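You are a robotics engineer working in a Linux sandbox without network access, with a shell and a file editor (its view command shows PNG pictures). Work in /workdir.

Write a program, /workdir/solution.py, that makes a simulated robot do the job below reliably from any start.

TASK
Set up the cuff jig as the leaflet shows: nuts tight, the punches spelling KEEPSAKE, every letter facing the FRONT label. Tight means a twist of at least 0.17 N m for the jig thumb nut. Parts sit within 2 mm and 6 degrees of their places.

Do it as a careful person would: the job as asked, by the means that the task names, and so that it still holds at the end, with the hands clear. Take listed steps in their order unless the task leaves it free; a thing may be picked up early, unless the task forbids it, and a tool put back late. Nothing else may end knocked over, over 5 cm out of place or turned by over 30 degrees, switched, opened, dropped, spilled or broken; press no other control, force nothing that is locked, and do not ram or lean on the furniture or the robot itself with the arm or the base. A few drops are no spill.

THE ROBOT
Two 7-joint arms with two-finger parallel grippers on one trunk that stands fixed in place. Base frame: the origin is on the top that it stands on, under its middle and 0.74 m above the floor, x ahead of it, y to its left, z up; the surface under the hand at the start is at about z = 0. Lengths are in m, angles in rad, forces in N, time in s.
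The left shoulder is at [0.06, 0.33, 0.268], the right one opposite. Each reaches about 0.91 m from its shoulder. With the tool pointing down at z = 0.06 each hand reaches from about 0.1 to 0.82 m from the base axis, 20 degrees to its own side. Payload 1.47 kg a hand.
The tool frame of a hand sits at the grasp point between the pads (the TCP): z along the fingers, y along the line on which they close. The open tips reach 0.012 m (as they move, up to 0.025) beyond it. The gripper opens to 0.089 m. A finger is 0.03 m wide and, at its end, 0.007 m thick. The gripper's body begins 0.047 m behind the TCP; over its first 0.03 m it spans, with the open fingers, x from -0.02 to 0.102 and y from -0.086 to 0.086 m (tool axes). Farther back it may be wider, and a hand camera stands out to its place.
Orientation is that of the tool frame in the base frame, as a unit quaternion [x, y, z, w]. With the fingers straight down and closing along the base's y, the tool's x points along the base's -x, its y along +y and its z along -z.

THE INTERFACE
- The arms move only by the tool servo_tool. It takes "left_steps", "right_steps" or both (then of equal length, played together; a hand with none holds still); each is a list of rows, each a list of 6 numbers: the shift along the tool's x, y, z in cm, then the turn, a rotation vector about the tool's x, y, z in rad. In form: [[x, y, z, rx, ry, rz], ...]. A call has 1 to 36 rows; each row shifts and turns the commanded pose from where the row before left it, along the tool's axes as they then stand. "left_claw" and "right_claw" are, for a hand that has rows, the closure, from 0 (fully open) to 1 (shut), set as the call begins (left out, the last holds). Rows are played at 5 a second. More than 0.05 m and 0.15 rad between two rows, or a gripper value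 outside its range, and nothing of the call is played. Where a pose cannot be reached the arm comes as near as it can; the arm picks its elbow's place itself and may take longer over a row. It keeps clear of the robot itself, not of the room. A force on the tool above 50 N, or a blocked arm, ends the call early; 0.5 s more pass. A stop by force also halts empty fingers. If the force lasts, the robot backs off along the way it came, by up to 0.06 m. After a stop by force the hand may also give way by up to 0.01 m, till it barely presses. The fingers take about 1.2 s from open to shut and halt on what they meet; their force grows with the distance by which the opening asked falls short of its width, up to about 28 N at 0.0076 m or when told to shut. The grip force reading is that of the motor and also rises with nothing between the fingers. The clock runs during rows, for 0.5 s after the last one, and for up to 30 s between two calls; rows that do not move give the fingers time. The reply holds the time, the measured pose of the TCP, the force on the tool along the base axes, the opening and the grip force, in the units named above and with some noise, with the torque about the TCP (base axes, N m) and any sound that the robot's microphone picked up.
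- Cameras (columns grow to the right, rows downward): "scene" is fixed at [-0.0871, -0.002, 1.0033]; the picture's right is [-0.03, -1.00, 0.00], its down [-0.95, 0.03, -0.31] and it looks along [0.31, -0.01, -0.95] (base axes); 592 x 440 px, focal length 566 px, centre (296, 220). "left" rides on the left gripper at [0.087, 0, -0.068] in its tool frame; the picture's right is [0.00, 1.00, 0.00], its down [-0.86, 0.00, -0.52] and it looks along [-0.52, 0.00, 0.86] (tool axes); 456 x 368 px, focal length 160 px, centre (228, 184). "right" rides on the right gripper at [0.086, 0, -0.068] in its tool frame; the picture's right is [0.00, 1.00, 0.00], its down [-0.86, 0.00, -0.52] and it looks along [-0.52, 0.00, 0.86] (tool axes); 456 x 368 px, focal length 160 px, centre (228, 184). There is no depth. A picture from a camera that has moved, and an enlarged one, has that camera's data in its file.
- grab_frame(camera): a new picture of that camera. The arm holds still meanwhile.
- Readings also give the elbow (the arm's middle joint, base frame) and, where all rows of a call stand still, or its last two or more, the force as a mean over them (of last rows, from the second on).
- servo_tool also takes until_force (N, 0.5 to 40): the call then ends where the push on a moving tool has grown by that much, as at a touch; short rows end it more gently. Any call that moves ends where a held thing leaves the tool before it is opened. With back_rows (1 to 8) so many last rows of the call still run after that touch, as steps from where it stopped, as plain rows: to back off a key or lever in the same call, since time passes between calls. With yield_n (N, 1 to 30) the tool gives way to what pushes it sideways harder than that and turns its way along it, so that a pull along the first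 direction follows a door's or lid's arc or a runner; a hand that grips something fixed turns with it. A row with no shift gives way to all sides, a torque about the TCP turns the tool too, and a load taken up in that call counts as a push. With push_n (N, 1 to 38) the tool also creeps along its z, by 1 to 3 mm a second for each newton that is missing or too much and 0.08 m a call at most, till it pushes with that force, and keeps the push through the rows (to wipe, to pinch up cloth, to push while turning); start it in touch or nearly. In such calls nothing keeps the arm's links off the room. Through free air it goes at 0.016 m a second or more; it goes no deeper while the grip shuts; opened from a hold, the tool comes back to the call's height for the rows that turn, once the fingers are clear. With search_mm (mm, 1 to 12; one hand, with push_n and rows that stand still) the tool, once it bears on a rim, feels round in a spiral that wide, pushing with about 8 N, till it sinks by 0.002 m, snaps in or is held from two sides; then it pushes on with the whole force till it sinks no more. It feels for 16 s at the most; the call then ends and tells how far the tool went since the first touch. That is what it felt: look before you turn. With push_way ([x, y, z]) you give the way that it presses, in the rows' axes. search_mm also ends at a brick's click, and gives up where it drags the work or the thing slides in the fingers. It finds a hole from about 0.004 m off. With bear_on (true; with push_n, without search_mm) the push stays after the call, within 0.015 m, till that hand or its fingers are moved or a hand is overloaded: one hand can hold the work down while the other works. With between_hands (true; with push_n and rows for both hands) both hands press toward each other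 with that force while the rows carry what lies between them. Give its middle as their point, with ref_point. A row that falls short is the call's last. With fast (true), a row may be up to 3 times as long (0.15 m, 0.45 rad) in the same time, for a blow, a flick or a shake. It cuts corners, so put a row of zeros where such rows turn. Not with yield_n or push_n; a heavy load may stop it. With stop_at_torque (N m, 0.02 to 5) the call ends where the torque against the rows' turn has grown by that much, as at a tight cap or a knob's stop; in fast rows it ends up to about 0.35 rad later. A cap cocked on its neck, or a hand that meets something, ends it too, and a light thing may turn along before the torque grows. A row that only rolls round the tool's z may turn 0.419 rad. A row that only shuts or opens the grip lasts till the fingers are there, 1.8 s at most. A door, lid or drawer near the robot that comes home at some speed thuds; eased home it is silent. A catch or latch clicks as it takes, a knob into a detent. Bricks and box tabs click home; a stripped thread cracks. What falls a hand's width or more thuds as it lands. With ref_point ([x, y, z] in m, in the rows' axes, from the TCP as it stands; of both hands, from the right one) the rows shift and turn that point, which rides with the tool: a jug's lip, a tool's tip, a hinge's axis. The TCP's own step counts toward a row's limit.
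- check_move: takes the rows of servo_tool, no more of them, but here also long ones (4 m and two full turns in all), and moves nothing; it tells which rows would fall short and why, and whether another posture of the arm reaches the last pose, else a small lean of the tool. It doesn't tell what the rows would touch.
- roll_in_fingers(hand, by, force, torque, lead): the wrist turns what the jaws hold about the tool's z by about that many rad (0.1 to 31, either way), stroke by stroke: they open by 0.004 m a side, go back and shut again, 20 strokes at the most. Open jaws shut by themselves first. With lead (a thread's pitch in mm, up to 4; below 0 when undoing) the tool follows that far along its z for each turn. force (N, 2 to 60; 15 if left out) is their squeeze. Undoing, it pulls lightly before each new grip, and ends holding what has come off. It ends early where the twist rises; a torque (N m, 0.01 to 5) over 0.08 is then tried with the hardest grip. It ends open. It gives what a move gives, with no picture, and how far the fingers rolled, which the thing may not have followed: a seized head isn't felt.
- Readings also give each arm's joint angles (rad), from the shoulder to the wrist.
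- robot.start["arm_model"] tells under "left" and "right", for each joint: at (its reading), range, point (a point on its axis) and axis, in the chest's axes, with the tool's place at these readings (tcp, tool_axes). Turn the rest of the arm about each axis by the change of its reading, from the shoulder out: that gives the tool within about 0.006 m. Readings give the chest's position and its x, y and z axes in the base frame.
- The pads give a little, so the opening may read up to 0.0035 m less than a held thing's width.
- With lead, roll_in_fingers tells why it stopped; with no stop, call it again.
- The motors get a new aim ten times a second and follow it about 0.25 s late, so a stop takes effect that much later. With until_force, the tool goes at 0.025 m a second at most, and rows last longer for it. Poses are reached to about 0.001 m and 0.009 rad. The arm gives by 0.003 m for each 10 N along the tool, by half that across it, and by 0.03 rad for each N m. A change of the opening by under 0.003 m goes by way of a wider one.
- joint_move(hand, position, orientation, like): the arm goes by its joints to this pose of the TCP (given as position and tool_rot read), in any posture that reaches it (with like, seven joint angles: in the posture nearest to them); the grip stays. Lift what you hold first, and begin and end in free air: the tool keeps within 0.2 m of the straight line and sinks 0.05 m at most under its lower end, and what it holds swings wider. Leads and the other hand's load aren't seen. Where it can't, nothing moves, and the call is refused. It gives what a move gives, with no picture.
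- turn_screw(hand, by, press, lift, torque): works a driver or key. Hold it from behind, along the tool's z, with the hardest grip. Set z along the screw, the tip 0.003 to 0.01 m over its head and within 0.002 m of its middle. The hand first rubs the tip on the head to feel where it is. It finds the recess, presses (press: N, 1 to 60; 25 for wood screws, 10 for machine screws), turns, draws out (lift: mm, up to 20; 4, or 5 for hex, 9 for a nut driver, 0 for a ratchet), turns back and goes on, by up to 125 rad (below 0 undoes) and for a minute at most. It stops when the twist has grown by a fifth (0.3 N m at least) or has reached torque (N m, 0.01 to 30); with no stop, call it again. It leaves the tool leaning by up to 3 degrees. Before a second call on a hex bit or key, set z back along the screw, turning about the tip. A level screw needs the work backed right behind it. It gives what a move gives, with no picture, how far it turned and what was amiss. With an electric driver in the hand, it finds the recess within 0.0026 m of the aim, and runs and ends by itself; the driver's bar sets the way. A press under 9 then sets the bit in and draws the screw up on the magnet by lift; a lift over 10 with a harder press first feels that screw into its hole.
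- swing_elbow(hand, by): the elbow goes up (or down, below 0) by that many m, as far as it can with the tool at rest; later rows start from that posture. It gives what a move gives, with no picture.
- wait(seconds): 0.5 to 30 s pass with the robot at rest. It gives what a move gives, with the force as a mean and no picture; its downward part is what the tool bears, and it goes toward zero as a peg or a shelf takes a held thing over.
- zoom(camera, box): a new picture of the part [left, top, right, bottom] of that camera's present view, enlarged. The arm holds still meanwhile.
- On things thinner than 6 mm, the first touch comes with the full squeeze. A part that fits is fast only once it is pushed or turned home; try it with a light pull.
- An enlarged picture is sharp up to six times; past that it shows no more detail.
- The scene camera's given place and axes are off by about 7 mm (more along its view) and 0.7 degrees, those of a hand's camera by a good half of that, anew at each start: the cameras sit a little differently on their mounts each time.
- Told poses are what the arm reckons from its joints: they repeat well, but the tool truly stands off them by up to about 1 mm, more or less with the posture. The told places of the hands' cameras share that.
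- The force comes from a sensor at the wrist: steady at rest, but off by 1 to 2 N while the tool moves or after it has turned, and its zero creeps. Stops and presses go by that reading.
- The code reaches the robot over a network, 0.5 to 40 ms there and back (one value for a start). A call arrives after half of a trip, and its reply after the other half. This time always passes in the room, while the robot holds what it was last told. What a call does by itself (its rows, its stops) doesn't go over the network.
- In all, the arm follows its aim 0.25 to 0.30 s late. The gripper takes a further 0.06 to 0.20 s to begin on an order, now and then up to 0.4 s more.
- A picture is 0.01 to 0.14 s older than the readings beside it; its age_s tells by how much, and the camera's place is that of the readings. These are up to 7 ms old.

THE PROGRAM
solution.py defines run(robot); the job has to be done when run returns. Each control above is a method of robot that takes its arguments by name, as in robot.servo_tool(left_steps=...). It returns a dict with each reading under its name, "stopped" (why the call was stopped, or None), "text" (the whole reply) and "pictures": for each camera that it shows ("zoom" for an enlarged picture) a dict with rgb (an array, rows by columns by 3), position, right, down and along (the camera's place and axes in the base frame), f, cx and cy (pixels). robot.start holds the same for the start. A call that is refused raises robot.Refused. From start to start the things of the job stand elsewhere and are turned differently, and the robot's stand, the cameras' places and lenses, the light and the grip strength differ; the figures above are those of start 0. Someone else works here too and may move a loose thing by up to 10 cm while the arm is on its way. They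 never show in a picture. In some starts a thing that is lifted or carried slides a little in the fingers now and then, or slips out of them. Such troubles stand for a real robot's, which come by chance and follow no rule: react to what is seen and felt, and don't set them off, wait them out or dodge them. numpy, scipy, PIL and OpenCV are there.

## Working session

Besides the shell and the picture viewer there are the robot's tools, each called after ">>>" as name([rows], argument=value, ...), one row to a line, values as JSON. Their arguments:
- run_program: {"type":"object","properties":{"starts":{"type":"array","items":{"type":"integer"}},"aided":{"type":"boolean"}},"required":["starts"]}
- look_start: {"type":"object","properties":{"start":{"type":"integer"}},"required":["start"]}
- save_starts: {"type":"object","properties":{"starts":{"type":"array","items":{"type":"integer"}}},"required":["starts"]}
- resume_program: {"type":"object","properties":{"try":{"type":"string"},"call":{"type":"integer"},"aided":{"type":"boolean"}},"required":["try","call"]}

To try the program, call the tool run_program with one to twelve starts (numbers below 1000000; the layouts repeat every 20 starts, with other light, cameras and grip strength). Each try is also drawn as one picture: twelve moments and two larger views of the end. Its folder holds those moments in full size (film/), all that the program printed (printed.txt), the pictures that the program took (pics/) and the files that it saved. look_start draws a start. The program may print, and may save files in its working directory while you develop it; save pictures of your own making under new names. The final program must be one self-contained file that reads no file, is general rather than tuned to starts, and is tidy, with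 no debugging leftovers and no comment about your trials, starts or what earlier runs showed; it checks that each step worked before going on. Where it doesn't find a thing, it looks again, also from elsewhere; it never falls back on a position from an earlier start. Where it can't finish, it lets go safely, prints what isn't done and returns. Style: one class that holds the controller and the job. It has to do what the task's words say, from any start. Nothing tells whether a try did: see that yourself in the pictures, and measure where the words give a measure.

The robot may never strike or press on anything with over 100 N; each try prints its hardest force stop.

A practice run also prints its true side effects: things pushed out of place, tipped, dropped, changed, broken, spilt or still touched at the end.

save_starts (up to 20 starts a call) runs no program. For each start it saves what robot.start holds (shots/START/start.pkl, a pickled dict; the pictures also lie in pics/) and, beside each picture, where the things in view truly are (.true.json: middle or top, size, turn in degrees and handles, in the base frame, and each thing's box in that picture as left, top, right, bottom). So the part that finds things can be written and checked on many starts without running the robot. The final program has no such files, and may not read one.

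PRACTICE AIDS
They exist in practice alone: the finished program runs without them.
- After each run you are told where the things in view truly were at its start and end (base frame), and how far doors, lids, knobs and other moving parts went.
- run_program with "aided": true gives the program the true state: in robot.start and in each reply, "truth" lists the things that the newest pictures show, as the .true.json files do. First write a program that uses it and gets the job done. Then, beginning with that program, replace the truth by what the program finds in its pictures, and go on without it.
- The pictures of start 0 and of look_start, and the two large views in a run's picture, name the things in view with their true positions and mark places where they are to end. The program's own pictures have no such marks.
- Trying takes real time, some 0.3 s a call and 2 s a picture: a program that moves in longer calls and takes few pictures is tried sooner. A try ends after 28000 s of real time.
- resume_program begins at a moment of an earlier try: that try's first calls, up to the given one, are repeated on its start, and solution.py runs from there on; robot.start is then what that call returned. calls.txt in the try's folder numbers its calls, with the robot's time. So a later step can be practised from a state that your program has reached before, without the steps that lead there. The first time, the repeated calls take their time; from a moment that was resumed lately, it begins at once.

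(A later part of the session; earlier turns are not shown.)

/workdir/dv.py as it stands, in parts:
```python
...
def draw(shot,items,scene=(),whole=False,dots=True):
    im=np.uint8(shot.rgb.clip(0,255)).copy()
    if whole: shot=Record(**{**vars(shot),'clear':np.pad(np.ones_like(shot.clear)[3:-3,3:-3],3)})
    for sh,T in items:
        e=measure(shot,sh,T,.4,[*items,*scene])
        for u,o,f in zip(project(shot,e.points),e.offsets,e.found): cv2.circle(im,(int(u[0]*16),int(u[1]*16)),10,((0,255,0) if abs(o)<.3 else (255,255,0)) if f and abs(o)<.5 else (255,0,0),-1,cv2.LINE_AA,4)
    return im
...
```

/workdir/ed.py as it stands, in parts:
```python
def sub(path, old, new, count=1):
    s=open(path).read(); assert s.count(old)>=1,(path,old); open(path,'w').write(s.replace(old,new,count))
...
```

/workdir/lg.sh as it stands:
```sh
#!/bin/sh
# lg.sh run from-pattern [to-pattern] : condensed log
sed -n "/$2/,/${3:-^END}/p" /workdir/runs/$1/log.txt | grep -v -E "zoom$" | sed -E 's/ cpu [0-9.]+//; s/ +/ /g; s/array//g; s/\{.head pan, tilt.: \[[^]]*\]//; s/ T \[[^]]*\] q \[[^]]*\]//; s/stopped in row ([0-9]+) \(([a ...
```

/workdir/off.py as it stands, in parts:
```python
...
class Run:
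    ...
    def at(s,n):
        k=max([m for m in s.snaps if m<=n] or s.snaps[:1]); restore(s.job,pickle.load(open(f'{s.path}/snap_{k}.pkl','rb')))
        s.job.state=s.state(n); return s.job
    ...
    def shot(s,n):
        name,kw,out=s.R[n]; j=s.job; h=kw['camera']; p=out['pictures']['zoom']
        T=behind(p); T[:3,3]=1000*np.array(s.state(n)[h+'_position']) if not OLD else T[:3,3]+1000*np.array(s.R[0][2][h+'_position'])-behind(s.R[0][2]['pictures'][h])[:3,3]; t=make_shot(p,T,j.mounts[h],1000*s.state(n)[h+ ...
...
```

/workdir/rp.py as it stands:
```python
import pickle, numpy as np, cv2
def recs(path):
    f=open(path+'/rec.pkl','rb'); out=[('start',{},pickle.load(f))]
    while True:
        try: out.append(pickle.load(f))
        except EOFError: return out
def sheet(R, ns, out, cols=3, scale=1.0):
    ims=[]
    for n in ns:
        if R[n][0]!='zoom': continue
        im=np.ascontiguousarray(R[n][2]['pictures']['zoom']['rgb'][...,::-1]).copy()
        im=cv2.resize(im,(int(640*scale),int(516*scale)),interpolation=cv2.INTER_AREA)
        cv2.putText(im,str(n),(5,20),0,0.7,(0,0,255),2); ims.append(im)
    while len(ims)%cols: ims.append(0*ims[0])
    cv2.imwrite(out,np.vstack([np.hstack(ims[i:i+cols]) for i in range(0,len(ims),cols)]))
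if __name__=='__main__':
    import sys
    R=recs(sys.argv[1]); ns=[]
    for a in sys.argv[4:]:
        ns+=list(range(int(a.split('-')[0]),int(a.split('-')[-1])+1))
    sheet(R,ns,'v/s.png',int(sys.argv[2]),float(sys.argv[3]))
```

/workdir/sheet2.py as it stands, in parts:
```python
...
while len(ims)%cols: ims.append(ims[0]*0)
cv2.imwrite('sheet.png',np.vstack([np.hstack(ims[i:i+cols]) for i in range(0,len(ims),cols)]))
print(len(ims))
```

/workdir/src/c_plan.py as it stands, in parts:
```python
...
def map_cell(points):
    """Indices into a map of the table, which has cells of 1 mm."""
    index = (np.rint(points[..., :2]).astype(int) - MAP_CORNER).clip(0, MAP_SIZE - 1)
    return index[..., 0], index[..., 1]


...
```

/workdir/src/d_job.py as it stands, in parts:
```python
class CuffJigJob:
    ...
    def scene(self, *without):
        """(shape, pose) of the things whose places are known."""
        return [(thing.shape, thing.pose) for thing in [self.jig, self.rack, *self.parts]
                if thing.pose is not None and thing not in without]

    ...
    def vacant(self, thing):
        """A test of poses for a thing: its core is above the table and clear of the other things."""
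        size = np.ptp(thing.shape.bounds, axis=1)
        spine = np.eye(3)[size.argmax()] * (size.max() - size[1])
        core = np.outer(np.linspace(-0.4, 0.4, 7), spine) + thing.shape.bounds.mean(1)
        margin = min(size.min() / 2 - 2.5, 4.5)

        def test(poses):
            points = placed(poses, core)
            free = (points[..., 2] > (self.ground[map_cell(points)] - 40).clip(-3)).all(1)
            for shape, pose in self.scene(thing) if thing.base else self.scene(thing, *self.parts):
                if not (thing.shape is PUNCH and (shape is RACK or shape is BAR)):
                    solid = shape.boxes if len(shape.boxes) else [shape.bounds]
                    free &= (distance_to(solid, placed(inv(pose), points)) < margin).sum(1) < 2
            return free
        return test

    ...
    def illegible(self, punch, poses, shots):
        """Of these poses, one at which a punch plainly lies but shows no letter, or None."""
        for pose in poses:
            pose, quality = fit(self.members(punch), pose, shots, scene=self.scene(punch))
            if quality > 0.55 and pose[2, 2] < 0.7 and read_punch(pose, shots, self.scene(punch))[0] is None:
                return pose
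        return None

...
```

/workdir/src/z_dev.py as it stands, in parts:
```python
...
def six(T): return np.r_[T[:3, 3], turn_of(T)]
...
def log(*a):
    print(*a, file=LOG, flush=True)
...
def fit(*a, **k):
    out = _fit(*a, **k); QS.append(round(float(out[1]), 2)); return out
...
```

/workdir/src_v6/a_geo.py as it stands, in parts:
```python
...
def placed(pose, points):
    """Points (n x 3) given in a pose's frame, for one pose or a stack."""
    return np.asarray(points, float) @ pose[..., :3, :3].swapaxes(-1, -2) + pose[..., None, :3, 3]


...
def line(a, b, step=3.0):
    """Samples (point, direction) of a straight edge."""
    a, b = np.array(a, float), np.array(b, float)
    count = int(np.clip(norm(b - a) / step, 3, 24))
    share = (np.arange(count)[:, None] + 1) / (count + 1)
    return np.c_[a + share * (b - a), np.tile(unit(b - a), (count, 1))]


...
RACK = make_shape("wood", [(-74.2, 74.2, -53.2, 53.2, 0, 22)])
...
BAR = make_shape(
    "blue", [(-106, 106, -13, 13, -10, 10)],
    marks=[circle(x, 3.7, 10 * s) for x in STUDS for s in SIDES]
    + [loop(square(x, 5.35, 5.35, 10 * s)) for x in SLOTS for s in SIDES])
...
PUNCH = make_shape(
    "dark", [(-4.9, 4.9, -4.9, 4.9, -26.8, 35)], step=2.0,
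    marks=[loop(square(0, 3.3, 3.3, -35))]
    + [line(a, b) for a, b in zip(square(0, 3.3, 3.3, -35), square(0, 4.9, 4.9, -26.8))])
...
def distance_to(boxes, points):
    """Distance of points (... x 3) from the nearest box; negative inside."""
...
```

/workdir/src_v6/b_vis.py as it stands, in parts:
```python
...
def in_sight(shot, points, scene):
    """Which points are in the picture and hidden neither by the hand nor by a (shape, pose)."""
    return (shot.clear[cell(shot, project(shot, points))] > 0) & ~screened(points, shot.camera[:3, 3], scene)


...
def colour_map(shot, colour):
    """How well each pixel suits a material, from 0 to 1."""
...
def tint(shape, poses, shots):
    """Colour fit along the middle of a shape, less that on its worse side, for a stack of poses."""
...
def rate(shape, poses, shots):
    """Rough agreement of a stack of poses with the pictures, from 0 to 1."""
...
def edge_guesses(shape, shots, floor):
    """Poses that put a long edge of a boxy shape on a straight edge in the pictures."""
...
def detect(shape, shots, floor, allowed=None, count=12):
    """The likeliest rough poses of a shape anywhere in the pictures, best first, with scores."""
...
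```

>>> resume_program(try="032_start102", call=653, aided=true)

```text
start 102: the program ran to its end; ended at 1703 s after 112 calls; force stops 0; side effects: none; picture: runs/034_start102/film.png
truly, at the start (base frame, m): copper cuff blank middle [0.335, -0.12, 0.021], turned -90.0 degrees; blue guide bar middle [0.352, -0.399, 0.018], turned -90.0 degrees; cuff punch middle [0.26, 0.113, 0.047], turned -90.0 degrees; cuff punch middle [0.2, 0.147, 0.047], turned -90.0 degrees; cuff punch middle [0.26, 0.045, 0.047], turned -90.0 degrees; cuff punch middle [0.2, 0.079, 0.047], turned -90.0 degrees; cuff punch middle [0.26, 0.147, 0.047], turned -90.0 degrees; cuff punch middle [0.2, 0.113, 0.047], turned -90.0 degrees; cuff punch middle [0.2, 0.045, 0.047], turned -90.0 degrees; cuff punch middle [0.26, 0.079, 0.047], turned -90.0 degrees; jig thumb nut middle [0.221, -0.291, 0.015], turned -64.0 degrees; jig thumb nut middle [0.235, -0.355, 0.015], turned -90.0 degrees; cuff jig leaflet middle [0.536, -0.106, 0.133], turned -91.0 degrees; grey work board middle [0.275, -0.12, 0.015], turned -90.0 degrees; cuff jig middle [0.2, -0.12, 0.042], turned -90.0 degrees
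truly, at the end (base frame, m): copper cuff blank middle [0.2, -0.12, 0.036], turned -90.0 degrees; blue guide bar middle [0.2, -0.119, 0.052], turned -90.0 degrees; cuff punch middle [0.26, 0.113, 0.047], turned -90.0 degrees; cuff punch middle [0.2, 0.147, 0.047], turned -90.0 degrees; cuff punch middle [0.199, -0.084, 0.072], turned -90.0 degrees; cuff punch middle [0.2, -0.112, 0.072], turned -90.0 degrees; cuff punch middle [0.2, -0.126, 0.072], turned -89.0 degrees; cuff punch middle [0.186, 0.001, 0.013], turned -91.0 degrees; cuff punch middle [0.2, -0.07, 0.072], turned -90.0 degrees; cuff punch middle [0.2, -0.099, 0.072], turned -90.0 degrees; jig thumb nut middle [0.2, -0.028, 0.069], turned 12.0 degrees; jig thumb nut middle [0.2, -0.212, 0.069], turned -91.0 degrees; cuff jig middle [0.2, -0.12, 0.042], turned -90.0 degrees; grey work board middle [0.275, -0.12, 0.015], turned -90.0 degrees; cuff jig leaflet middle [0.536, -0.106, 0.133], turned -91.0 degrees
Traceback (most recent call last):
  File "solution.py", line 1741, in run
    try: scenario(job)
         ~~~~~~~~^^^^^
  File "solution.py", line 1751, in scenario
    job.work()
    ~~~~~~~~^^
  File "solution.py", line 1644, in work
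    action(part)
    ~~~~~~^^^^^^
  File "solution.py", line 1709, in g
    out = f(self, *a, **k)
  File "solution.py", line 1550, in mount
    kept = self.fetch(part)
  File "solution.py", line 1538, in fetch
    raise RuntimeError(f"the {part.name} lies where the hands can't get at it")
RuntimeError: the punch 6 (A) lies where the hands can't get at it
```

```bash
cd /workdir && ./lg.sh 034_start102 'locate jig' | cut -c1-210 | grep -v -E "joint|servo" | head -60
```

```text
>> locate jig call 0
 recognise jig -> [ 200.1 -118.7 8.5 -0. -0. -89.9] [0.59, 0.6] ERR [0.1 1.3 0. ] tilt 0/0.0
>> locate punch 6 (A) call 6
 recognise punch 6 (A) -> None [None, None, None, None, None, None, None, None, None, 0.69, 0.69, 0.56, 0.56, 0.51] 
 recognise punch 6 (A) -> None [None, None, None, None, None, None, 0.5, 0.56, 0.48, 0.39, 0.52, 0.45, 0.37, 0.5] 
 illegible punch 6 (A) -> [195.7 -96.6 114.2 88.3 22.4 -22.6] [None, 0.5, 0.56] ERR [-4.3 2.4 42.2] tilt 0/90.3
 recognise punch 6 (A) -> None [None, None, None, None, None, None, 0.5, 0.44, 0.48, 0.53, 0.47, 0.44, 0.49, 0.45] 
 recognise punch 6 (A) -> None [None, 0.41, 0.4, 0.44, 0.39, 0.45, 0.39, 0.4, 0.42, 0.41] 
 illegible punch 6 (A) -> None [0.41, 0.4, 0.44, 0.39, 0.45, 0.39] 
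 recognise punch 6 (A) -> None [None, None, None, None, None, None, None, None, None, 0.77, 0.65, 0.51, 0.48, 0.51] 
 recognise punch 6 (A) -> None [None, None, None, None, None, None, 0.66, 0.34, 0.59, 0.42, 0.43, 0.46, 0.46, 0.45] 
 illegible punch 6 (A) -> [ 202.6 -103.3 112.9 -86.9 26.2 24.2] [None, 0.66] ERR [ 2.6 -4.3 40.9] tilt 0/89.9
 recognise punch 6 (A) -> None [None, None, 0.55, 0.45] 
 recognise punch 6 (A) -> None [None, 0.45, 0.36] 
 illegible punch 6 (A) -> None [0.45] 
 recognise punch 6 (A) -> [ 202.5 -94.3 114.5 14.7 -121.7 117.4] ['A', 0.46, 0.44, 0.47, 0.47, 0.47, 0.45] ERR [ 2.5 4.7 42.5] tilt 0/92.0
 recognise punch 6 (A) -> [ 202.6 -103. 114.1 -86.6 10.7 10.1] ['A', None, None, None, None, 0.62, 0.6, 0.46, 0.52, 0.5, 0.51, 0.54, 0.55, 0.62] ERR [ 2.6 -4. 42.1] tilt 0/87.1
>> mount punch 6 (A) call 64
 plan punch 6 (A) -> ('grasp', ([ -0. , -21.8, 32.7, -100.8, -100.8, -41.8]), 'rack', ([ 51., 30., 39., 0., 0., 180.])) 
 track punch 6 (A) -> [ 203.4 -103. 114. -86.7 11.4 10. ] [0.65] ERR [ 3.4 -4. 42. ] tilt 0/87.3
 settle -> None [ 0.2 -0.2 0.2 -0. -0.1 0.3]
 pick punch 6 (A) -> False 
 seated punch 6 (A) -> False [-37.2 2.9 42.5 -77.3 -59.4 80. ]
>> locate jig call 74
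 recognise jig -> [ 200.1 -119. 8.5 -0. -0. -89.9] [0.58, 0.58] ERR [ 0.1 1. -0. ] tilt 0/0.0
>> locate punch 6 (A) call 81
 recognise punch 6 (A) -> None [None, None, None, None, None, None, None, None, None, None, None, 0.97, 0.97, 0.97] 
 recognise punch 6 (A) -> None [None, None, None, None, None, None, None, None, None, None, 0.98, 0.97, 0.94, 0.99] 
 illegible punch 6 (A) -> [ 221.2 28.6 8.7 98.9 -40.5 -102. ] [None, 0.98] ERR [35.2 27.6 -4.3] tilt 90/88.0
 recognise punch 6 (A) -> None [None, None, None, None, None, None, None, None, None, None, None, 1.0, 1.0, 0.9] 
 recognise punch 6 (A) -> None [None, None, None, None, None, None, None, None, None, None, None, 1.0, 1.0, 0.88] 
 illegible punch 6 (A) -> [ 221.1 29. 8.9 101.5 -42. -100.3] [None, 1.0] ERR [35.1 28. -4.1] tilt 90/90.7
 seated punch 6 (A) -> False [-169.9 20.5 -62.1 85.5 35.6 -35.1]
>> mount punch 6 (A) call 101
 plan punch 6 (A) -> None 
 plan punch 6 (A) -> None 
 plan_drag punch 6 (A) -> None 
>> locate jig call 104
 recognise jig -> [ 199.7 -119. 8.5 -0. -0. -90. ] [0.58, 0.58] ERR [-0.3 1. -0. ] tilt 0/0.0
 plan punch 6 (A) -> None 
 plan punch 6 (A) -> None 
 plan_drag punch 6 (A) -> None 
Traceback (most recent call last):
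 File "solution.py", line 1741, in run
 try: scenario(job)
 ~~~~~~~~^^^^^
 File "solution.py", line 1751, in scenario
 job.work()
 ~~~~~~~~^^
 File "solution.py", line 1644, in work
 action(part)
 ~~~~~~^^^^^^
 File "solution.py", line 1709, in g
 out = f(self, *a, **k)
 File "solution.py", line 1550, in mount
 kept = self.fetch(part)
 File "solution.py", line 1538, in fetch
 raise RuntimeError(f"the {part.name} lies where the hands can't get at it")
RuntimeError: the punch 6 (A) lies where the hands can't get at it
```

```bash
cd /workdir && cat > /tmp/e2.py <<'E'
import sys; sys.path.insert(0,'/workdir')
from ed import *
sub(D,'''        """A test of poses for a thing: its core is above the table and clear of the other things."""''',
'''        """A test of poses for a thing: its core is neither in the table, nor in the air, nor in another thing."""''')
sub(D,'''            free = (points[..., 2] > (self.ground[map_cell(points)] - 40).clip(-3)).all(1)
            for shape, pose in self.scene(thing) if thing.base else self.scene(thing, *self.parts):
                if not (thing.shape is PUNCH and (shape is RACK or shape is BAR)):
                    solid = shape.boxes if len(shape.boxes) else [shape.bounds]
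                    free &= (distance_to(solid, placed(inv(pose), points)) < margin).sum(1) < 2
''','''            free = (points[..., 2] > (self.ground[map_cell(points)] - 40).clip(-3)).all(1)
            free &= points[..., 2].min(1) < self.floor + 90
            for shape, pose in self.scene(thing) if thing.base else self.scene(thing, *self.parts):
                in_hole = (thing.shape is PUNCH and (shape is RACK or shape is BAR)) & (abs(poses[:, 2, 2]) > 0.85)
                solid = shape.boxes if len(shape.boxes) else [shape.bounds]
                free &= in_hole | ((distance_to(solid, placed(inv(pose), points)) < margin).sum(1) < 2)
''')
sub(D,"quality > 0.55 and pose[2, 2] < 0.7","quality > 0.65 and pose[2, 2] < 0.7")
E
python3 /tmp/e2.py && ./build.sh dev src/s_res.py
```

```text
import ok 1.4
```

>>> resume_program(try="032_start102", call=653, aided=true)

```text
start 102: the program ran to its end; ended at 2437 s after 468 calls; force stops 0; side effects: none; picture: runs/035_start102/film.png
truly, at the start (base frame, m): copper cuff blank middle [0.335, -0.12, 0.021], turned -90.0 degrees; blue guide bar middle [0.352, -0.399, 0.018], turned -90.0 degrees; cuff punch middle [0.26, 0.113, 0.047], turned -90.0 degrees; cuff punch middle [0.2, 0.147, 0.047], turned -90.0 degrees; cuff punch middle [0.26, 0.045, 0.047], turned -90.0 degrees; cuff punch middle [0.2, 0.079, 0.047], turned -90.0 degrees; cuff punch middle [0.26, 0.147, 0.047], turned -90.0 degrees; cuff punch middle [0.2, 0.113, 0.047], turned -90.0 degrees; cuff punch middle [0.2, 0.045, 0.047], turned -90.0 degrees; cuff punch middle [0.26, 0.079, 0.047], turned -90.0 degrees; jig thumb nut middle [0.221, -0.291, 0.015], turned -64.0 degrees; jig thumb nut middle [0.235, -0.355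, 0.015], turned -90.0 degrees; cuff jig leaflet middle [0.536, -0.106, 0.133], turned -91.0 degrees; grey work board middle [0.275, -0.12, 0.015], turned -90.0 degrees; cuff jig middle [0.2, -0.12, 0.042], turned -90.0 degrees
truly, at the end (base frame, m): blue guide bar middle [0.2, -0.119, 0.052], turned -90.0 degrees; cuff punch middle [0.2, -0.155, 0.072], turned -90.0 degrees; cuff punch middle [0.2, -0.169, 0.072], turned -90.0 degrees; cuff punch middle [0.2, -0.084, 0.072], turned -90.0 degrees; cuff punch middle [0.2, -0.112, 0.072], turned -90.0 degrees; cuff punch middle [0.2, -0.126, 0.072], turned -89.0 degrees; cuff punch middle [0.2, -0.141, 0.072], turned -90.0 degrees; cuff punch middle [0.2, -0.07, 0.072], turned -90.0 degrees; cuff punch middle [0.2, -0.099, 0.072], turned -90.0 degrees; jig thumb nut middle [0.2, -0.028, 0.069], turned 12.0 degrees; jig thumb nut middle [0.2, -0.212, 0.069], turned -91.0 degrees; cuff jig middle [0.2, -0.12, 0.042], turned -90.0 degrees; grey work board middle [0.275, -0.12, 0.015], turned -90.0 degrees; cuff jig leaflet middle [0.536, -0.106, 0.133], turned -91.0 degrees
```

```bash
cd /workdir && ./lg.sh 035_start102 'locate jig' | cut -c1-210 | grep -v -E "joint|servo" | head -60
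```

```text
>> locate jig call 0
 recognise jig -> [ 200.3 -118.8 8.5 -0. -0. -89.9] [0.6, 0.6] ERR [0.3 1.2 0. ] tilt 0/0.0
>> locate punch 6 (A) call 6
 recognise punch 6 (A) -> None [None, None, None, None, None, None, 0.61, 0.56, 0.57, 0.42, 0.55, 0.59, 0.57] 
 recognise punch 6 (A) -> None [None, None, None, None, 0.42, 0.41, 0.48, 0.42, 0.5, 0.48, 0.51] 
 illegible punch 6 (A) -> None [0.42, 0.41, 0.48, 0.42] 
 recognise punch 6 (A) -> None [None, None, None, None, None, None, None, 0.59, 0.58, 0.63, 0.52, 0.72, 0.51, 0.56] 
 recognise punch 6 (A) -> None [None, None, None, 0.45, 0.41, 0.42, 0.42, 0.39, 0.48, 0.46] 
 illegible punch 6 (A) -> None [0.45, 0.41, 0.42, 0.42] 
 recognise punch 6 (A) -> None [None, None, None, None, None, 0.48, 0.48, 0.47, 0.43, 0.46, 0.43, 0.47] 
 recognise punch 6 (A) -> None [None, None, None, None, None, 0.48, 0.52, 0.44, 0.46, 0.52, 0.44, 0.46] 
 illegible punch 6 (A) -> None [0.48, 0.52, 0.44, 0.46] 
 recognise punch 6 (A) -> None [None, None, None, 0.65, 0.48, 0.47, 0.44, 0.62, 0.65] 
 recognise punch 6 (A) -> None [None, 0.27, 0.18, 0.47, 0.35, 0.18, 0.44] 
 illegible punch 6 (A) -> None [0.27, 0.18, 0.47] 
 recognise punch 6 (A) -> None [None, None, None, None, None, None, None, None, None, None, None, 0.57, 0.55, 0.52] 
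 recognise punch 6 (A) -> None [None, None, None, None, None, None, None, None, None, None, None, 0.57, 0.55, 0.54] 
 illegible punch 6 (A) -> None [0.57, 0.55, 0.54, 0.57, 0.53, 0.48, 0.52, 0.58] 
 recognise punch 6 (A) -> None [None, None, None, None, None, None, None, None, None, None, None, 0.66, 0.57, 0.6] 
 recognise punch 6 (A) -> None [None, None, None, None, None, None, None, None, None, None, None, 0.68, 0.59, 0.54] 
 illegible punch 6 (A) -> [470.3 -45.3 45.8 -77.5 21.8 13.3] [None, 0.68] ERR [ 210.3 -158.3 -1.2] tilt 0/80.3
 recognise punch 6 (A) -> None [None, None, None, None, None, None, None, None, None, None, None, None, None, 0.57] 
 recognise punch 6 (A) -> None [None, None, None, None, None, None, None, None, None, None, None, None, None, 0.59] 
 illegible punch 6 (A) -> None [0.59, 0.55, 0.52, 0.56, 0.53, 0.52, 0.52, 0.5, 0.54, 0.47] 
 recognise punch 6 (A) -> None [None, None, None, None, None, None, None, None, None, None, None, 0.55, 0.55, 0.56] 
 recognise punch 6 (A) -> None [None, None, None, None, None, None, None, None, None, None, None, 0.64, 0.52, 0.54] 
 illegible punch 6 (A) -> None [0.64, 0.52, 0.54, 0.51, 0.55, 0.59, 0.47, 0.47] 
 recognise punch 6 (A) -> None [None, None, None, None, None, None, None, None, None, None, None, None, None, 0.59] 
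 recognise punch 6 (A) -> None [None, None, None, None, None, None, None, None, None, None, None, None, None, 0.63] 
 illegible punch 6 (A) -> None [0.63, 0.55, 0.62, 0.55, 0.52, 0.54, 0.55, 0.55, 0.55, 0.47] 
 recognise punch 6 (A) -> None [None, None, None, None, None, None, None, None, None, None, None, None, 0.58, 0.57] 
 recognise punch 6 (A) -> None [None, None, None, None, None, None, None, None, None, None, None, 0.59, 0.6, 0.57] 
 illegible punch 6 (A) -> None [0.59, 0.6, 0.57, 0.57, 0.52, 0.37, 0.48, 0.52, 0.55] 
 recognise punch 6 (A) -> None [None, None, None, None, None, None, None, None, None, None, None, None, None, 0.59] 
 recognise punch 6 (A) -> None [None, None, None, None, None, None, None, None, None, None, None, None, None, 0.5] 
 illegible punch 6 (A) -> None [0.5, 0.58, 0.55, 0.56, 0.57, 0.56, 0.51, 0.54, 0.52, 0.55] 
 recognise punch 6 (A) -> None [None, None, None, None, None, None, None, None, None, None, None, None, None, 0.69] 
 recognise punch 6 (A) -> None [None, None, None, None, None, None, None, None, None, None, None, None, None, 0.66] 
 illegible punch 6 (A) -> [470.3 -44.9 45.7 -77. 22.1 13.9] [None, 0.66] ERR [ 210.3 -157.9 -1.3] tilt 0/79.9
 recognise punch 6 (A) -> None [None, None, None, None, None, None, None, None, None, None, None, None, None, 0.64] 
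 recognise punch 6 (A) -> None [None, None, None, None, None, None, None, None, None, None, None, None, None, 0.58] 
 illegible punch 6 (A) -> None [0.58, 0.58, 0.61, 0.49, 0.49, 0.59, 0.57, 0.49, 0.54, 0.52] 
 recognise punch 6 (A) -> None [None, None, None, None, None, None, None, None, None, None, None, 0.63, 0.63, 0.6] 
 recognise punch 6 (A) -> None [None, None, None, None, None, None, None, None, None, None, None, 0.58, 0.58, 0.63] 
 illegible punch 6 (A) -> None [0.58, 0.58, 0.63, 0.56, 0.56, 0.54, 0.53, 0.52] 
 recognise punch 6 (A) -> None [None, None, None, None, None, None, None, None, None, 0.49, 0.59, 0.48, 0.51, 0.45] 
 recognise punch 6 (A) -> None [None, None, None, None, None, None, None, None, 0.4, 0.44, 0.48, 0.49, 0.48, 0.46] 
 illegible punch 6 (A) -> None [0.4, 0.44, 0.48, 0.49, 0.48, 0.46, 0.52] 
 recognise punch 6 (A) -> None [None, None, 0.34, 0.48, 0.48, 0.47, 0.34, 0.34, 0.48] 
 recognise punch 6 (A) -> None [None, 0.27, 0.5, 0.49, 0.47, 0.61, 0.78, 0.47] 
 illegible punch 6 (A) -> None [0.27, 0.5, 0.49, 0.47] 
 recognise punch 6 (A) -> None [None, None, None, None, None, None, None, None, None, None, 0.88, 0.88, 0.77, 0.69] 
 recognise punch 6 (A) -> None [None, None, None, None, None, None, None, None, None, 0.67, 0.71, 0.76, 0.75, 0.6] 
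 illegible punch 6 (A) -> [ 203.5 -152. 83.8 -117.4 119.3 27.6] [None, 0.67, 0.71] ERR [ 3.5 -26. 11.8] tilt 0/158.6
 recognise punch 6 (A) -> None 
 illegible punch 6 (A) -> None 
 recognise punch 6 (A) -> None [None, None, None, None, None, None, None, None, None, None, None, None, 0.88, 0.88] 
 recognise punch 6 (A) -> None [None, None, None, None, None, None, None, None, 0.47, 0.47, 0.44, 0.46, 0.29, 0.46] 
 illegible punch 6 (A) -> None [0.47, 0.47, 0.44, 0.46, 0.29, 0.46, 0.54, 0.3, 0.32] 
 recognise punch 6 (A) -> None [None, None, None, None, None, None, None, 0.69, 0.64, 0.53, 0.46, 0.64, 0.6, 0.52] 
```

```bash
cd /workdir && ./lg.sh 035_start102 'locate jig' | grep -v -E "joint|servo" | sed 's/None, //g' | cut -c1-180 | tail -n +58 | head -60; cat dv.py | head -50
```

```text
 recognise punch 6 (A) -> None [0.47, 0.47, 0.44, 0.46, 0.29, 0.46] 
 illegible punch 6 (A) -> None [0.47, 0.47, 0.44, 0.46, 0.29, 0.46, 0.54, 0.3, 0.32] 
 recognise punch 6 (A) -> None [0.69, 0.64, 0.53, 0.46, 0.64, 0.6, 0.52] 
 recognise punch 6 (A) -> None [0.37, 0.33, 0.29, 0.32, 0.38, 0.31, 0.33] 
 illegible punch 6 (A) -> None [0.37, 0.33, 0.29, 0.32] 
 recognise punch 6 (A) -> None [0.55, 0.54, 0.55, 0.45, 0.44, 0.45, 0.45] 
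 recognise punch 6 (A) -> None [0.42, 0.48, 0.41, 0.39, 0.39, 0.39, 0.45] 
 illegible punch 6 (A) -> None [0.42, 0.48, 0.41, 0.39] 
 recognise punch 6 (A) -> None [0.5, 0.47, 0.38, 0.37] 
 recognise punch 6 (A) -> None [0.29, 0.29, 0.24, 0.29] 
 illegible punch 6 (A) -> None [0.29, 0.29] 
 recognise punch 6 (A) -> None 
 illegible punch 6 (A) -> None 
 recognise punch 6 (A) -> None [0.8, 0.77, 0.66] 
 recognise punch 6 (A) -> None [0.36, 0.35, 0.39, 0.37, 0.5, 0.48, 0.47] 
 illegible punch 6 (A) -> None [0.36, 0.35, 0.39, 0.37, 0.5, 0.48, 0.47, 0.49] 
 recognise punch 6 (A) -> None [0.44, 0.45, 0.57, 0.6] 
 recognise punch 6 (A) -> None [0.38, 0.45, 0.46, 0.6] 
 illegible punch 6 (A) -> None [0.38, 0.45] 
 recognise punch 6 (A) -> None [0.84, 0.73, 0.67] 
 recognise punch 6 (A) -> None [0.48, 0.46, 0.41, 0.42, 0.54] 
 illegible punch 6 (A) -> None [0.48, 0.46, 0.41, 0.42, 0.54, 0.55, 0.52, 0.56] 
 recognise punch 6 (A) -> None [0.5, 0.69] 
 recognise punch 6 (A) -> None [0.43, 0.49] 
 illegible punch 6 (A) -> None [0.43] 
 recognise punch 6 (A) -> None [0.72, 0.72, 0.62, 0.57] 
 recognise punch 6 (A) -> None [0.51, 0.52, 0.5, 0.45, 0.46, 0.5] 
 illegible punch 6 (A) -> None [0.51, 0.52, 0.5, 0.45, 0.46, 0.5, 0.5] 
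 recognise punch 6 (A) -> None [0.51, 0.42] 
 recognise punch 6 (A) -> None [0.83, 0.64] 
 illegible punch 6 (A) -> [187.1 0.8 13. -0.8 -89.9 -1. ] [0.83] ERR [ 1.1 -0.2 -0. ] tilt 90/89.9
 recognise punch 6 (A) -> None [0.82] 
 recognise punch 6 (A) -> None [0.82, 0.82, 0.77] 
 illegible punch 6 (A) -> [187.1 0.9 13.3 -0.8 -90. -1. ] [0.82] ERR [ 1.1 -0.1 0.3] tilt 90/90.0
>> mount punch 6 (A) call 336
 plan punch 6 (A) -> ('grasp', ([ 20.8, -0. , 35. , -127.3, 0. , 127.3]), ([348. , 54. , 13.4, 69.3, -69.3, 69.3])) 
 track punch 6 (A) -> [187.2 1.1 13.3 -0.6 -90.5 -1.2] [0.78] ERR [1.2 0.1 0.3] tilt 90/90.5
 settle -> None [-0.1 0.4 0.5 -0.1 0.1 0. ]
 pick punch 6 (A) -> True 
 carry punch 6 (A) -> None 
 sight punch 6 (A) -> [2] [0.91, 0.87, 0.81, 0.69, 0.6, 0.58, 0.49, 0.38, 0.28, 0.27, 0.26, 0.25, 0.33, 0.7] slid [-0.1 -0. -0.2 0. 0. -0.1] ERR [0.7 0.2 0.2] tilt 89/90.0
 settle -> None [-0.1 -0.3 -0.2 -0.2 0. -0.1]
 sight punch 6 (A) -> [2] [0.91, 0.84, 0.78, 0.7, 0.59, 0.51, 0.49, 0.43, 0.32, 0.37, 0.28, 0.22, 0.18, 0.52] slid [-0.1 -0. -0.1 0. 0. -0.1] ERR [-0. 0.7 0. ] tilt 89/89.9
 settle -> None [-0.1 -0.3 -0.3 -0.1 0. -0.1]
 lower [348. 19.2 34.1 127.3 127.2 -0. ] -> -0.07217926373502337 
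 put punch 6 (A) -> [348. 54. 13.4 69.3 -69.3 69.3] 
 seated punch 6 (A) -> False [-194.7 147.1 -57.6 -127.5 -0.1 -127. ]
>> locate jig call 353
 recognise jig -> [ 200.4 -119. 8.5 -0. -0. -89.9] [0.58, 0.59] ERR [0.4 1. 0. ] tilt 0/0.0
>> locate punch 6 (A) call 360
 recognise punch 6 (A) -> [348.6 54.1 13.3 90.1 -1.9 1.6] ['A', 0.7, 0.7, 0.7, 0.7, 0.59, 0.6, 0.6, 0.6, 0.59, 0.55, 0.59, 0.6, 0.6] ERR [0.6 0.1 0.3] tilt 90/90.1
 seated punch 6 (A) -> False [-195.1 147.6 -57.7 71.2 68.3 70.7]
>> mount punch 6 (A) call 366
 plan punch 6 (A) -> ('grasp', ([ 0. , 24.3, 35.1, 100.8, 100.8, -41.8]), 'rack', ([-51., 30., 39., 0., 0., 0.])) 
 track punch 6 (A) -> [348.4 54.4 13.3 90.1 -1.9 1.8] [0.88] ERR [0.4 0.4 0.3] tilt 90/90.1
 settle -> None [ 0.1 -0.1 -0.5 0.1 0. -0.1]
 pick punch 6 (A) -> True 
 carry punch 6 (A) -> None 
 track rack -> [231. 96.1 8.4 0. -0. -89.7] [0.81] 
 sight punch 6 (A) -> [2] slid [-0.3 0.1 -0.2 -0. 0. 0. ] ERR [-0.1 0.1 0.4] tilt 0/0.2
import pickle,glob,time,sys,os
exec(open('/workdir/src/a_geo.py').read()+open('/workdir/src/b_vis.py').read())
np.set_printoptions(precision=2,suppress=True,linewidth=170)
def told(d):
    T=np.eye(4);T[:3,:3]=Rotation.from_matrix(np.c_[d['right'],d['down'],d['along']]).as_matrix();T[:3,3]=np.array(d['position'])*1000
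    return T@inv(MOUNT)
def load(f,mount=MOUNT,grey=1):
    d=pickle.load(open(f,'rb'));s=make_shot(d,told(d),mount,d['state']['right_gripper_width']*1000,grey);s.truth=d.get('truth');s.name=f;return s
def six(T): return np.r_[T[:3,3],turn_of(T)]
def draw(shot,items,scene=(),whole=False,dots=True):
    im=np.uint8(shot.rgb.clip(0,255)).copy()
    if whole: shot=Record(**{**vars(shot),'clear':np.pad(np.ones_like(shot.clear)[3:-3,3:-3],3)})
    for sh,T in items:
        e=measure(shot,sh,T,.4,[*items,*scene])
        for u,o,f in zip(project(shot,e.points),e.offsets,e.found): cv2.circle(im,(int(u[0]*16),int(u[1]*16)),10,((0,255,0) if abs(o)<.3 else (255,255,0)) if f and abs(o)<.5 else (255,0,0),-1,cv2.LINE_AA,4)
    return im
def sheet(out,ims,cols=4):
    ims=[np.uint8(np.dstack([i]*3)*255) if i.ndim==2 else i for i in ims]
    while len(ims)%cols:ims.append(ims[0]*0)
    cv2.imwrite(out,np.vstack([np.hstack(ims[i:i+cols]) for i in range(0,len(ims),cols)])[...,::-1])
```

```bash
cd /workdir && cat > t21.py <<'E'
exec(open('off.py').read())
r=Run('runs/035_start102'); j=r.at(336); p=j.punches[5]; true=p.pose.copy(); print(six(true))
# groups of zooms as in the log
L=open('runs/035_start102/log.txt').read().split('\n')
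zs=[n for n in range(1,336) if r.R[n][0]=='zoom']
groups=[];cur=[]
for l in L:
    m=re.match(r'\s+\. (\d+) zoom',l)
    if m: cur.append(int(m.group(1)))
    elif 'recognise' in l and cur: groups.append(cur);cur=[]
    if 'mount punch' in l: break
for g in groups:
    S=[r.shot(n) for n in g]
    vis=[int(100*in_sight(s,placed(true,line([4.9,0,-30],[4.9,0,30])[:,:3]),j.scene(p)).mean()) for s in S]
    print(g,vis,[int(s.f) for s in S])
E
python3 t21.py
```

```text
[187.14   0.86  13.34  -0.83 -90.03  -1.01]
[2, 4, 6] [10, 100, 70] [312, 310, 310]
[8, 10, 12] [0, 0, 0] [554, 554, 554]
[14, 16] [0, 0] [957, 957]
[18, 20, 22, 24, 26, 28] [10, 40, 65, 25, 100, 100] [283, 285, 283, 699, 548, 422]
[30, 32] [0, 0] [947, 957]
[34, 36, 38] [30, 100, 100] [581, 581, 497]
[40] [0] [947]
[42, 44, 46] [45, 0, 0] [554, 551, 548]
[48, 50] [0, 0] [947, 957]
[52, 54, 56, 59, 61] [100, 100, 0, 0, 0] [201, 201, 690, 627, 713]
[64, 66] [0, 0] [947, 957]
[69, 71, 73] [0, 0, 0] [706, 645, 727]
[76, 78] [0, 0] [947, 957]
[80, 82, 84] [0, 0, 0] [682, 638, 727]
[87, 89] [0, 0] [957, 947]
[91, 93, 95] [0, 0, 0] [675, 596, 727]
[98, 100] [0, 0] [947, 957]
[103, 105, 107, 109, 111] [40, 35, 0, 0, 0] [190, 190, 667, 659, 699]
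[114, 116] [0, 0] [957, 957]
[119, 121, 123] [0, 0, 0] [699, 631, 720]
[126, 128] [0, 0] [957, 957]
[130, 132, 134] [0, 0, 0] [716, 699, 742]
[136, 138] [0, 0] [947, 957]
[140, 142, 144, 147, 149] [100, 100, 0, 0, 0] [202, 202, 659, 645, 734]
[152, 154] [0, 0] [957, 957]
[156, 158, 160] [0, 0, 0] [682, 638, 734]
[163, 165] [0, 0] [957, 957]
[168, 170, 172] [0, 0, 0] [720, 655, 699]
[174, 176] [0, 0] [947, 947]
[178, 180, 182] [0, 0, 0] [772, 554, 554]
[184, 186] [0, 0] [957, 957]
[189, 191, 193] [0, 0, 0] [554, 551, 554]
[195, 197] [0, 0] [957, 957]
[199, 201, 203] [0, 0, 0] [616, 631, 425]
[205, 207] [0, 0] [957, 947]
[210, 212, 214] [0, 0, 0] [551, 551, 551]
[216, 218, 220] [0, 0, 0] [523, 643, 501]
[222, 225] [0, 0] [947, 947]
[227, 229, 231] [20, 100, 100] [554, 554, 551]
[233, 235] [60, 40] [957, 947]
[238, 240, 242] [0, 0, 0] [386, 836, 438]
[244, 246] [0, 0] [957, 957]
[249, 251, 253] [25, 85, 75] [762, 575, 374]
[255, 257] [0, 0] [947, 957]
[259, 261, 263] [0, 0, 0] [554, 548, 551]
[265, 267, 269] [0, 0, 0] [554, 551, 551]
[271, 273] [0, 0] [957, 947]
[275, 277, 279] [10, 0, 0] [555, 551, 551]
[281, 283] [55, 0] [957, 947]
[286, 288, 290] [0, 0, 0] [531, 713, 435]
[292, 294] [0, 0] [957, 957]
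[296, 298, 300] [90, 80, 95] [548, 554, 554]
[302, 304] [100, 20] [957, 957]
[307, 309, 311] [0, 0, 0] [365, 887, 367]
[313, 315] [0, 0] [957, 947]
[318, 320, 322] [30, 60, 100] [599, 725, 365]
[324, 326] [80, 45] [947, 957]
[328, 330, 332] [30, 100, 100] [616, 611, 451]
[334, 336] [65, 45] [957, 947]
```

```bash
cd /workdir && cat > t22.py <<'E'
exec(open('off.py').read())
r=Run('runs/035_start102'); j=r.at(336); p=j.punches[5]; true=p.pose.copy()
ims=[]
for g in ([2,4,6],[18,20,22],[24,26,28],[34,36,38],[52,54],[227,229,231],[249,251,253],[296,298,300]):
    S=[r.shot(n) for n in g]
    poses,sc=detect(PUNCH,S,j.floor,j.vacant(p),40)
    d=norm(poses[:,:3,3]-true[:3,3],axis=1)
    G=edge_guesses(PUNCH,S,j.floor); near=(norm(G[:,:3,3]-true[:3,3],axis=1)<10)&(abs(G[:,:3,2]@true[:3,2])>0.98)
    print(g,'true rate',rate(PUNCH,true[None],S),'tint',tint(PUNCH,true[None],S),'q',round(fit([(PUNCH,np.eye(4))],true,S,scene=j.scene(p))[1],2),'guesses',near.sum(),'rank',np.flatnonzero(d<10),'top',sc[:5])
    print('    ',poses[:5,:3,3].round().tolist())
    if g[0] in (24,34):
        ims+=[draw(s,[(PUNCH,true)]+[(PUNCH,q) for q in poses[:2]]) for s in S]+[colour_map(s,'dark') for s in S]
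sheet('sheet.png',ims,3)
E
python3 t22.py
```

```text
[2, 4, 6] true rate [0.34] tint [0.36] q 0.68 guesses 83 rank [ 0  1  3  5 11 16] top [0.39 0.39 0.39 0.39 0.38]
     [[187.0, 2.0, 13.0], [179.0, 3.0, 12.0], [208.0, -112.0, 96.0], [179.0, 2.0, 12.0], [208.0, -112.0, 89.0]]
[18, 20, 22] true rate [0.33] tint [0.38] q 0.7 guesses 61 rank [ 6  7 10 14 15 18 21 25] top [0.41 0.41 0.4  0.39 0.39]
     [[168.0, -13.0, 38.0], [166.0, -8.0, 31.0], [168.0, -12.0, 35.0], [164.0, -7.0, 27.0], [166.0, -11.0, 36.0]]
[24, 26, 28] true rate [0.29] tint [0.05] q 0.69 guesses 416 rank [] top [0.33 0.33 0.33 0.33 0.33]
     [[195.0, -88.0, 109.0], [216.0, -92.0, 109.0], [201.0, -10.0, 119.0], [240.0, -54.0, 57.0], [239.0, -54.0, 51.0]]
[34, 36, 38] true rate [0.29] tint [0.] q 0.77 guesses 389 rank [] top [0.36 0.36 0.35 0.32 0.32]
     [[167.0, -161.0, 18.0], [167.0, -153.0, 17.0], [193.0, -122.0, 58.0], [212.0, -89.0, 104.0], [210.0, -85.0, 103.0]]
[52, 54] true rate [0.31] tint [0.18] q 0.43 guesses 8 rank [] top [0.72 0.71 0.71 0.69 0.69]
     [[471.0, -248.0, 58.0], [471.0, -240.0, 59.0], [470.0, -239.0, 62.0], [470.0, -246.0, 63.0], [473.0, -262.0, 56.0]]
[227, 229, 231] true rate [0.29] tint [0.09] q 0.73 guesses 453 rank [] top [0.37 0.36 0.36 0.35 0.34]
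     [[233.0, -108.0, 14.0], [233.0, -118.0, 13.0], [148.0, -32.0, 20.0], [148.0, -24.0, 20.0], [289.0, 49.0, 36.0]]
[249, 251, 253] true rate [0.28] tint [0.03] q 0.78 guesses 366 rank [] top [0.35 0.35 0.34 0.34 0.32]
     [[161.0, -111.0, 46.0], [161.0, -87.0, 46.0], [161.0, -118.0, 45.0], [161.0, -97.0, 46.0], [235.0, -49.0, 22.0]]
[296, 298, 300] true rate [0.27] tint [0.] q 0.8 guesses 441 rank [] top [0.37 0.36 0.35 0.35 0.33]
     [[209.0, -8.0, 23.0], [261.0, 124.0, 84.0], [206.0, -8.0, 18.0], [197.0, -7.0, 20.0], [173.0, -8.0, 22.0]]
```

View /workdir/sheet.png

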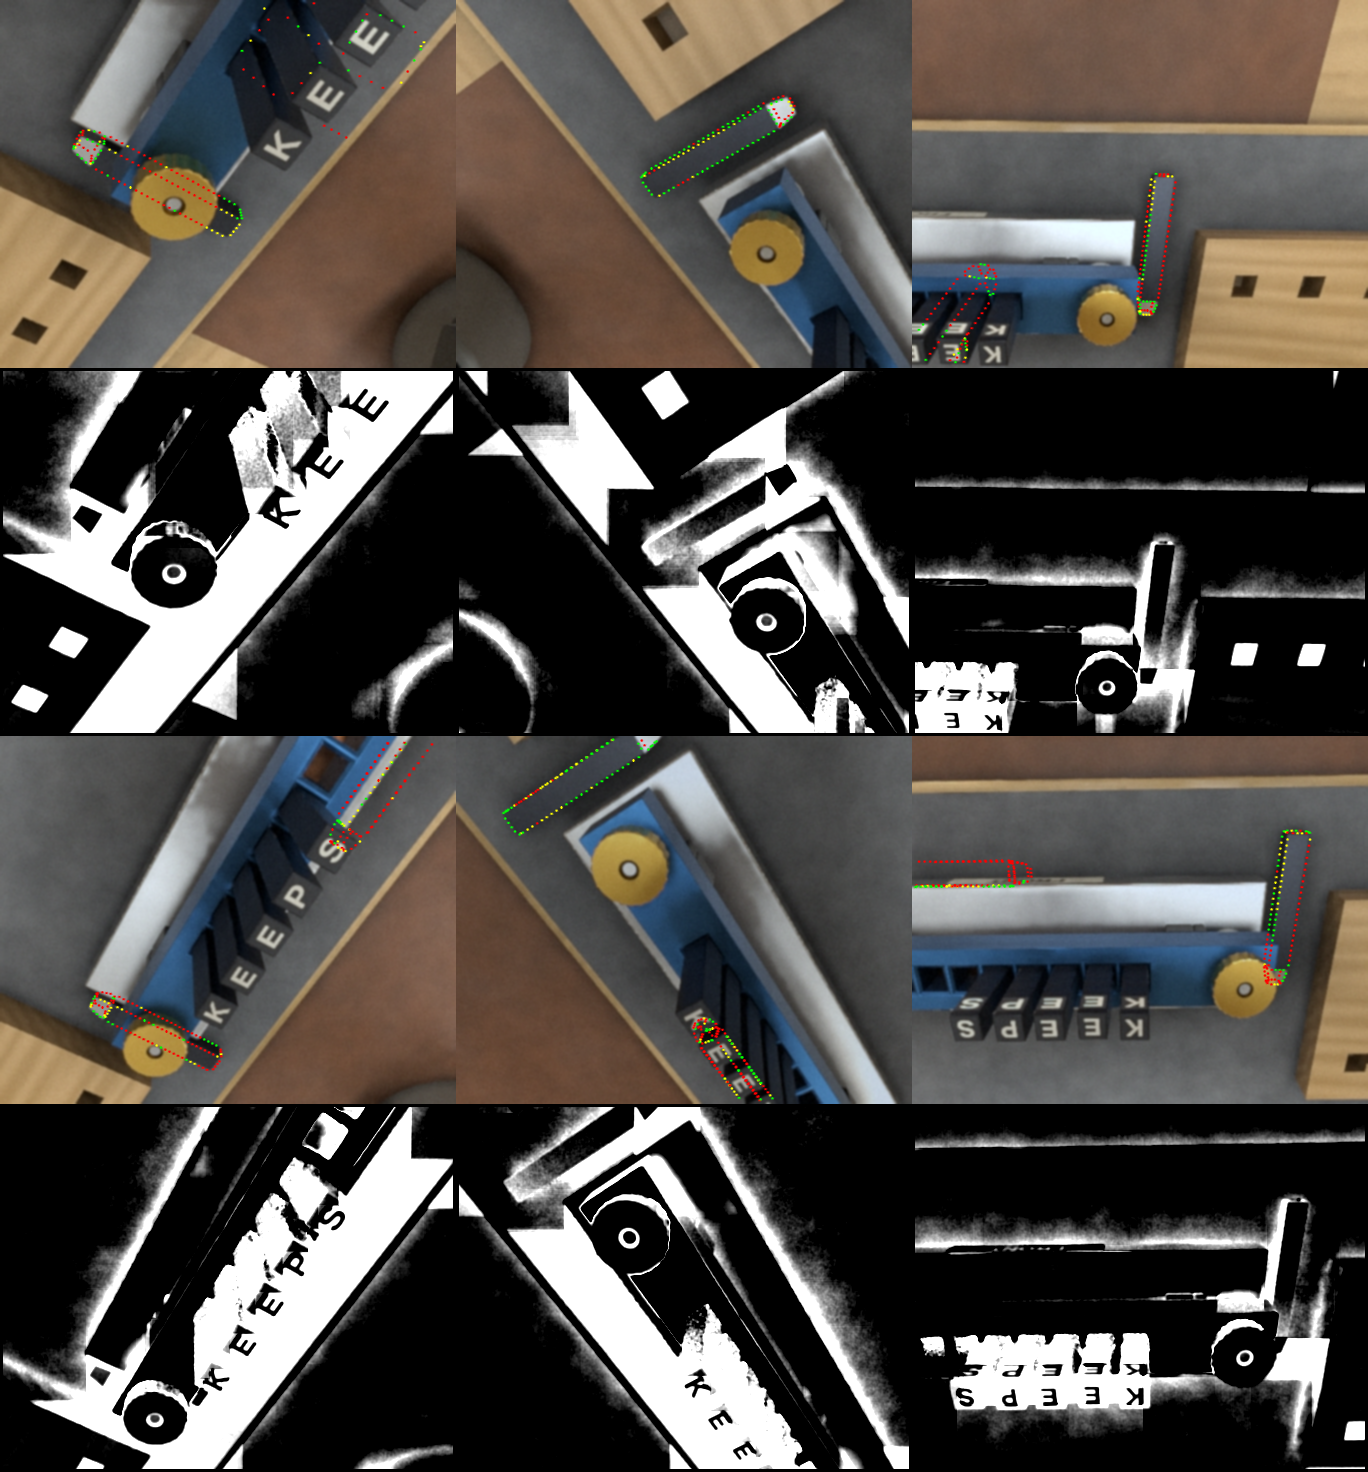

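```bash
cd /workdir && grep -c -E "recognise punch.*tilt [5-9][0-9]/" runs/*/log.txt | grep -v ":0" | tr '\n' ' '; ls runs/*/rec.pkl | wc -l; df -h /workdir | tail -1; nproc; cat t9.py | head -40
```

```text
runs/016_start38/log.txt:2 runs/019_start30/log.txt:1 runs/021_start30/log.txt:2 runs/022_start46/log.txt:2 runs/022_start47/log.txt:7 runs/023_start47/log.txt:2 runs/035_start102/log.txt:1 91
/dev/vda        252G   13G   69G  16% /
2
import sys,glob,numpy as np
from rp import recs
for d in sorted(sum([glob.glob('runs/'+a) for a in sys.argv[1:]],[])):
    R=recs(d); last={}; tw=[]; drops=0
    for n,(name,kw,out) in enumerate(R):
        if isinstance(out,str): continue
        for t in out.get('truth') or []: last[t['name']]=(n,t)
        if name=='roll_in_fingers' and out['stopped']: tw.append(out['stopped'][:70])
        drops+='left the tool' in (out.get('stopped') or '')
    j=np.array(last['cuff jig'][1]['centre']); n,b=last['copper cuff blank']; g=last['blue guide bar'][1]
    print(d[5:], 'blank@%d/%d'%(n,len(R)), (1000*(np.array(b['centre'])-j)).round(), b['tilt'], 'bar tilt',g['tilt'],'nut tilt',last['jig thumb nut'][1]['tilt'],'drops',drops, len(tw))
print(tw); print([o['text'] for nme,k,o in R if nme=='roll_in_fingers'][-1][:420])
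```

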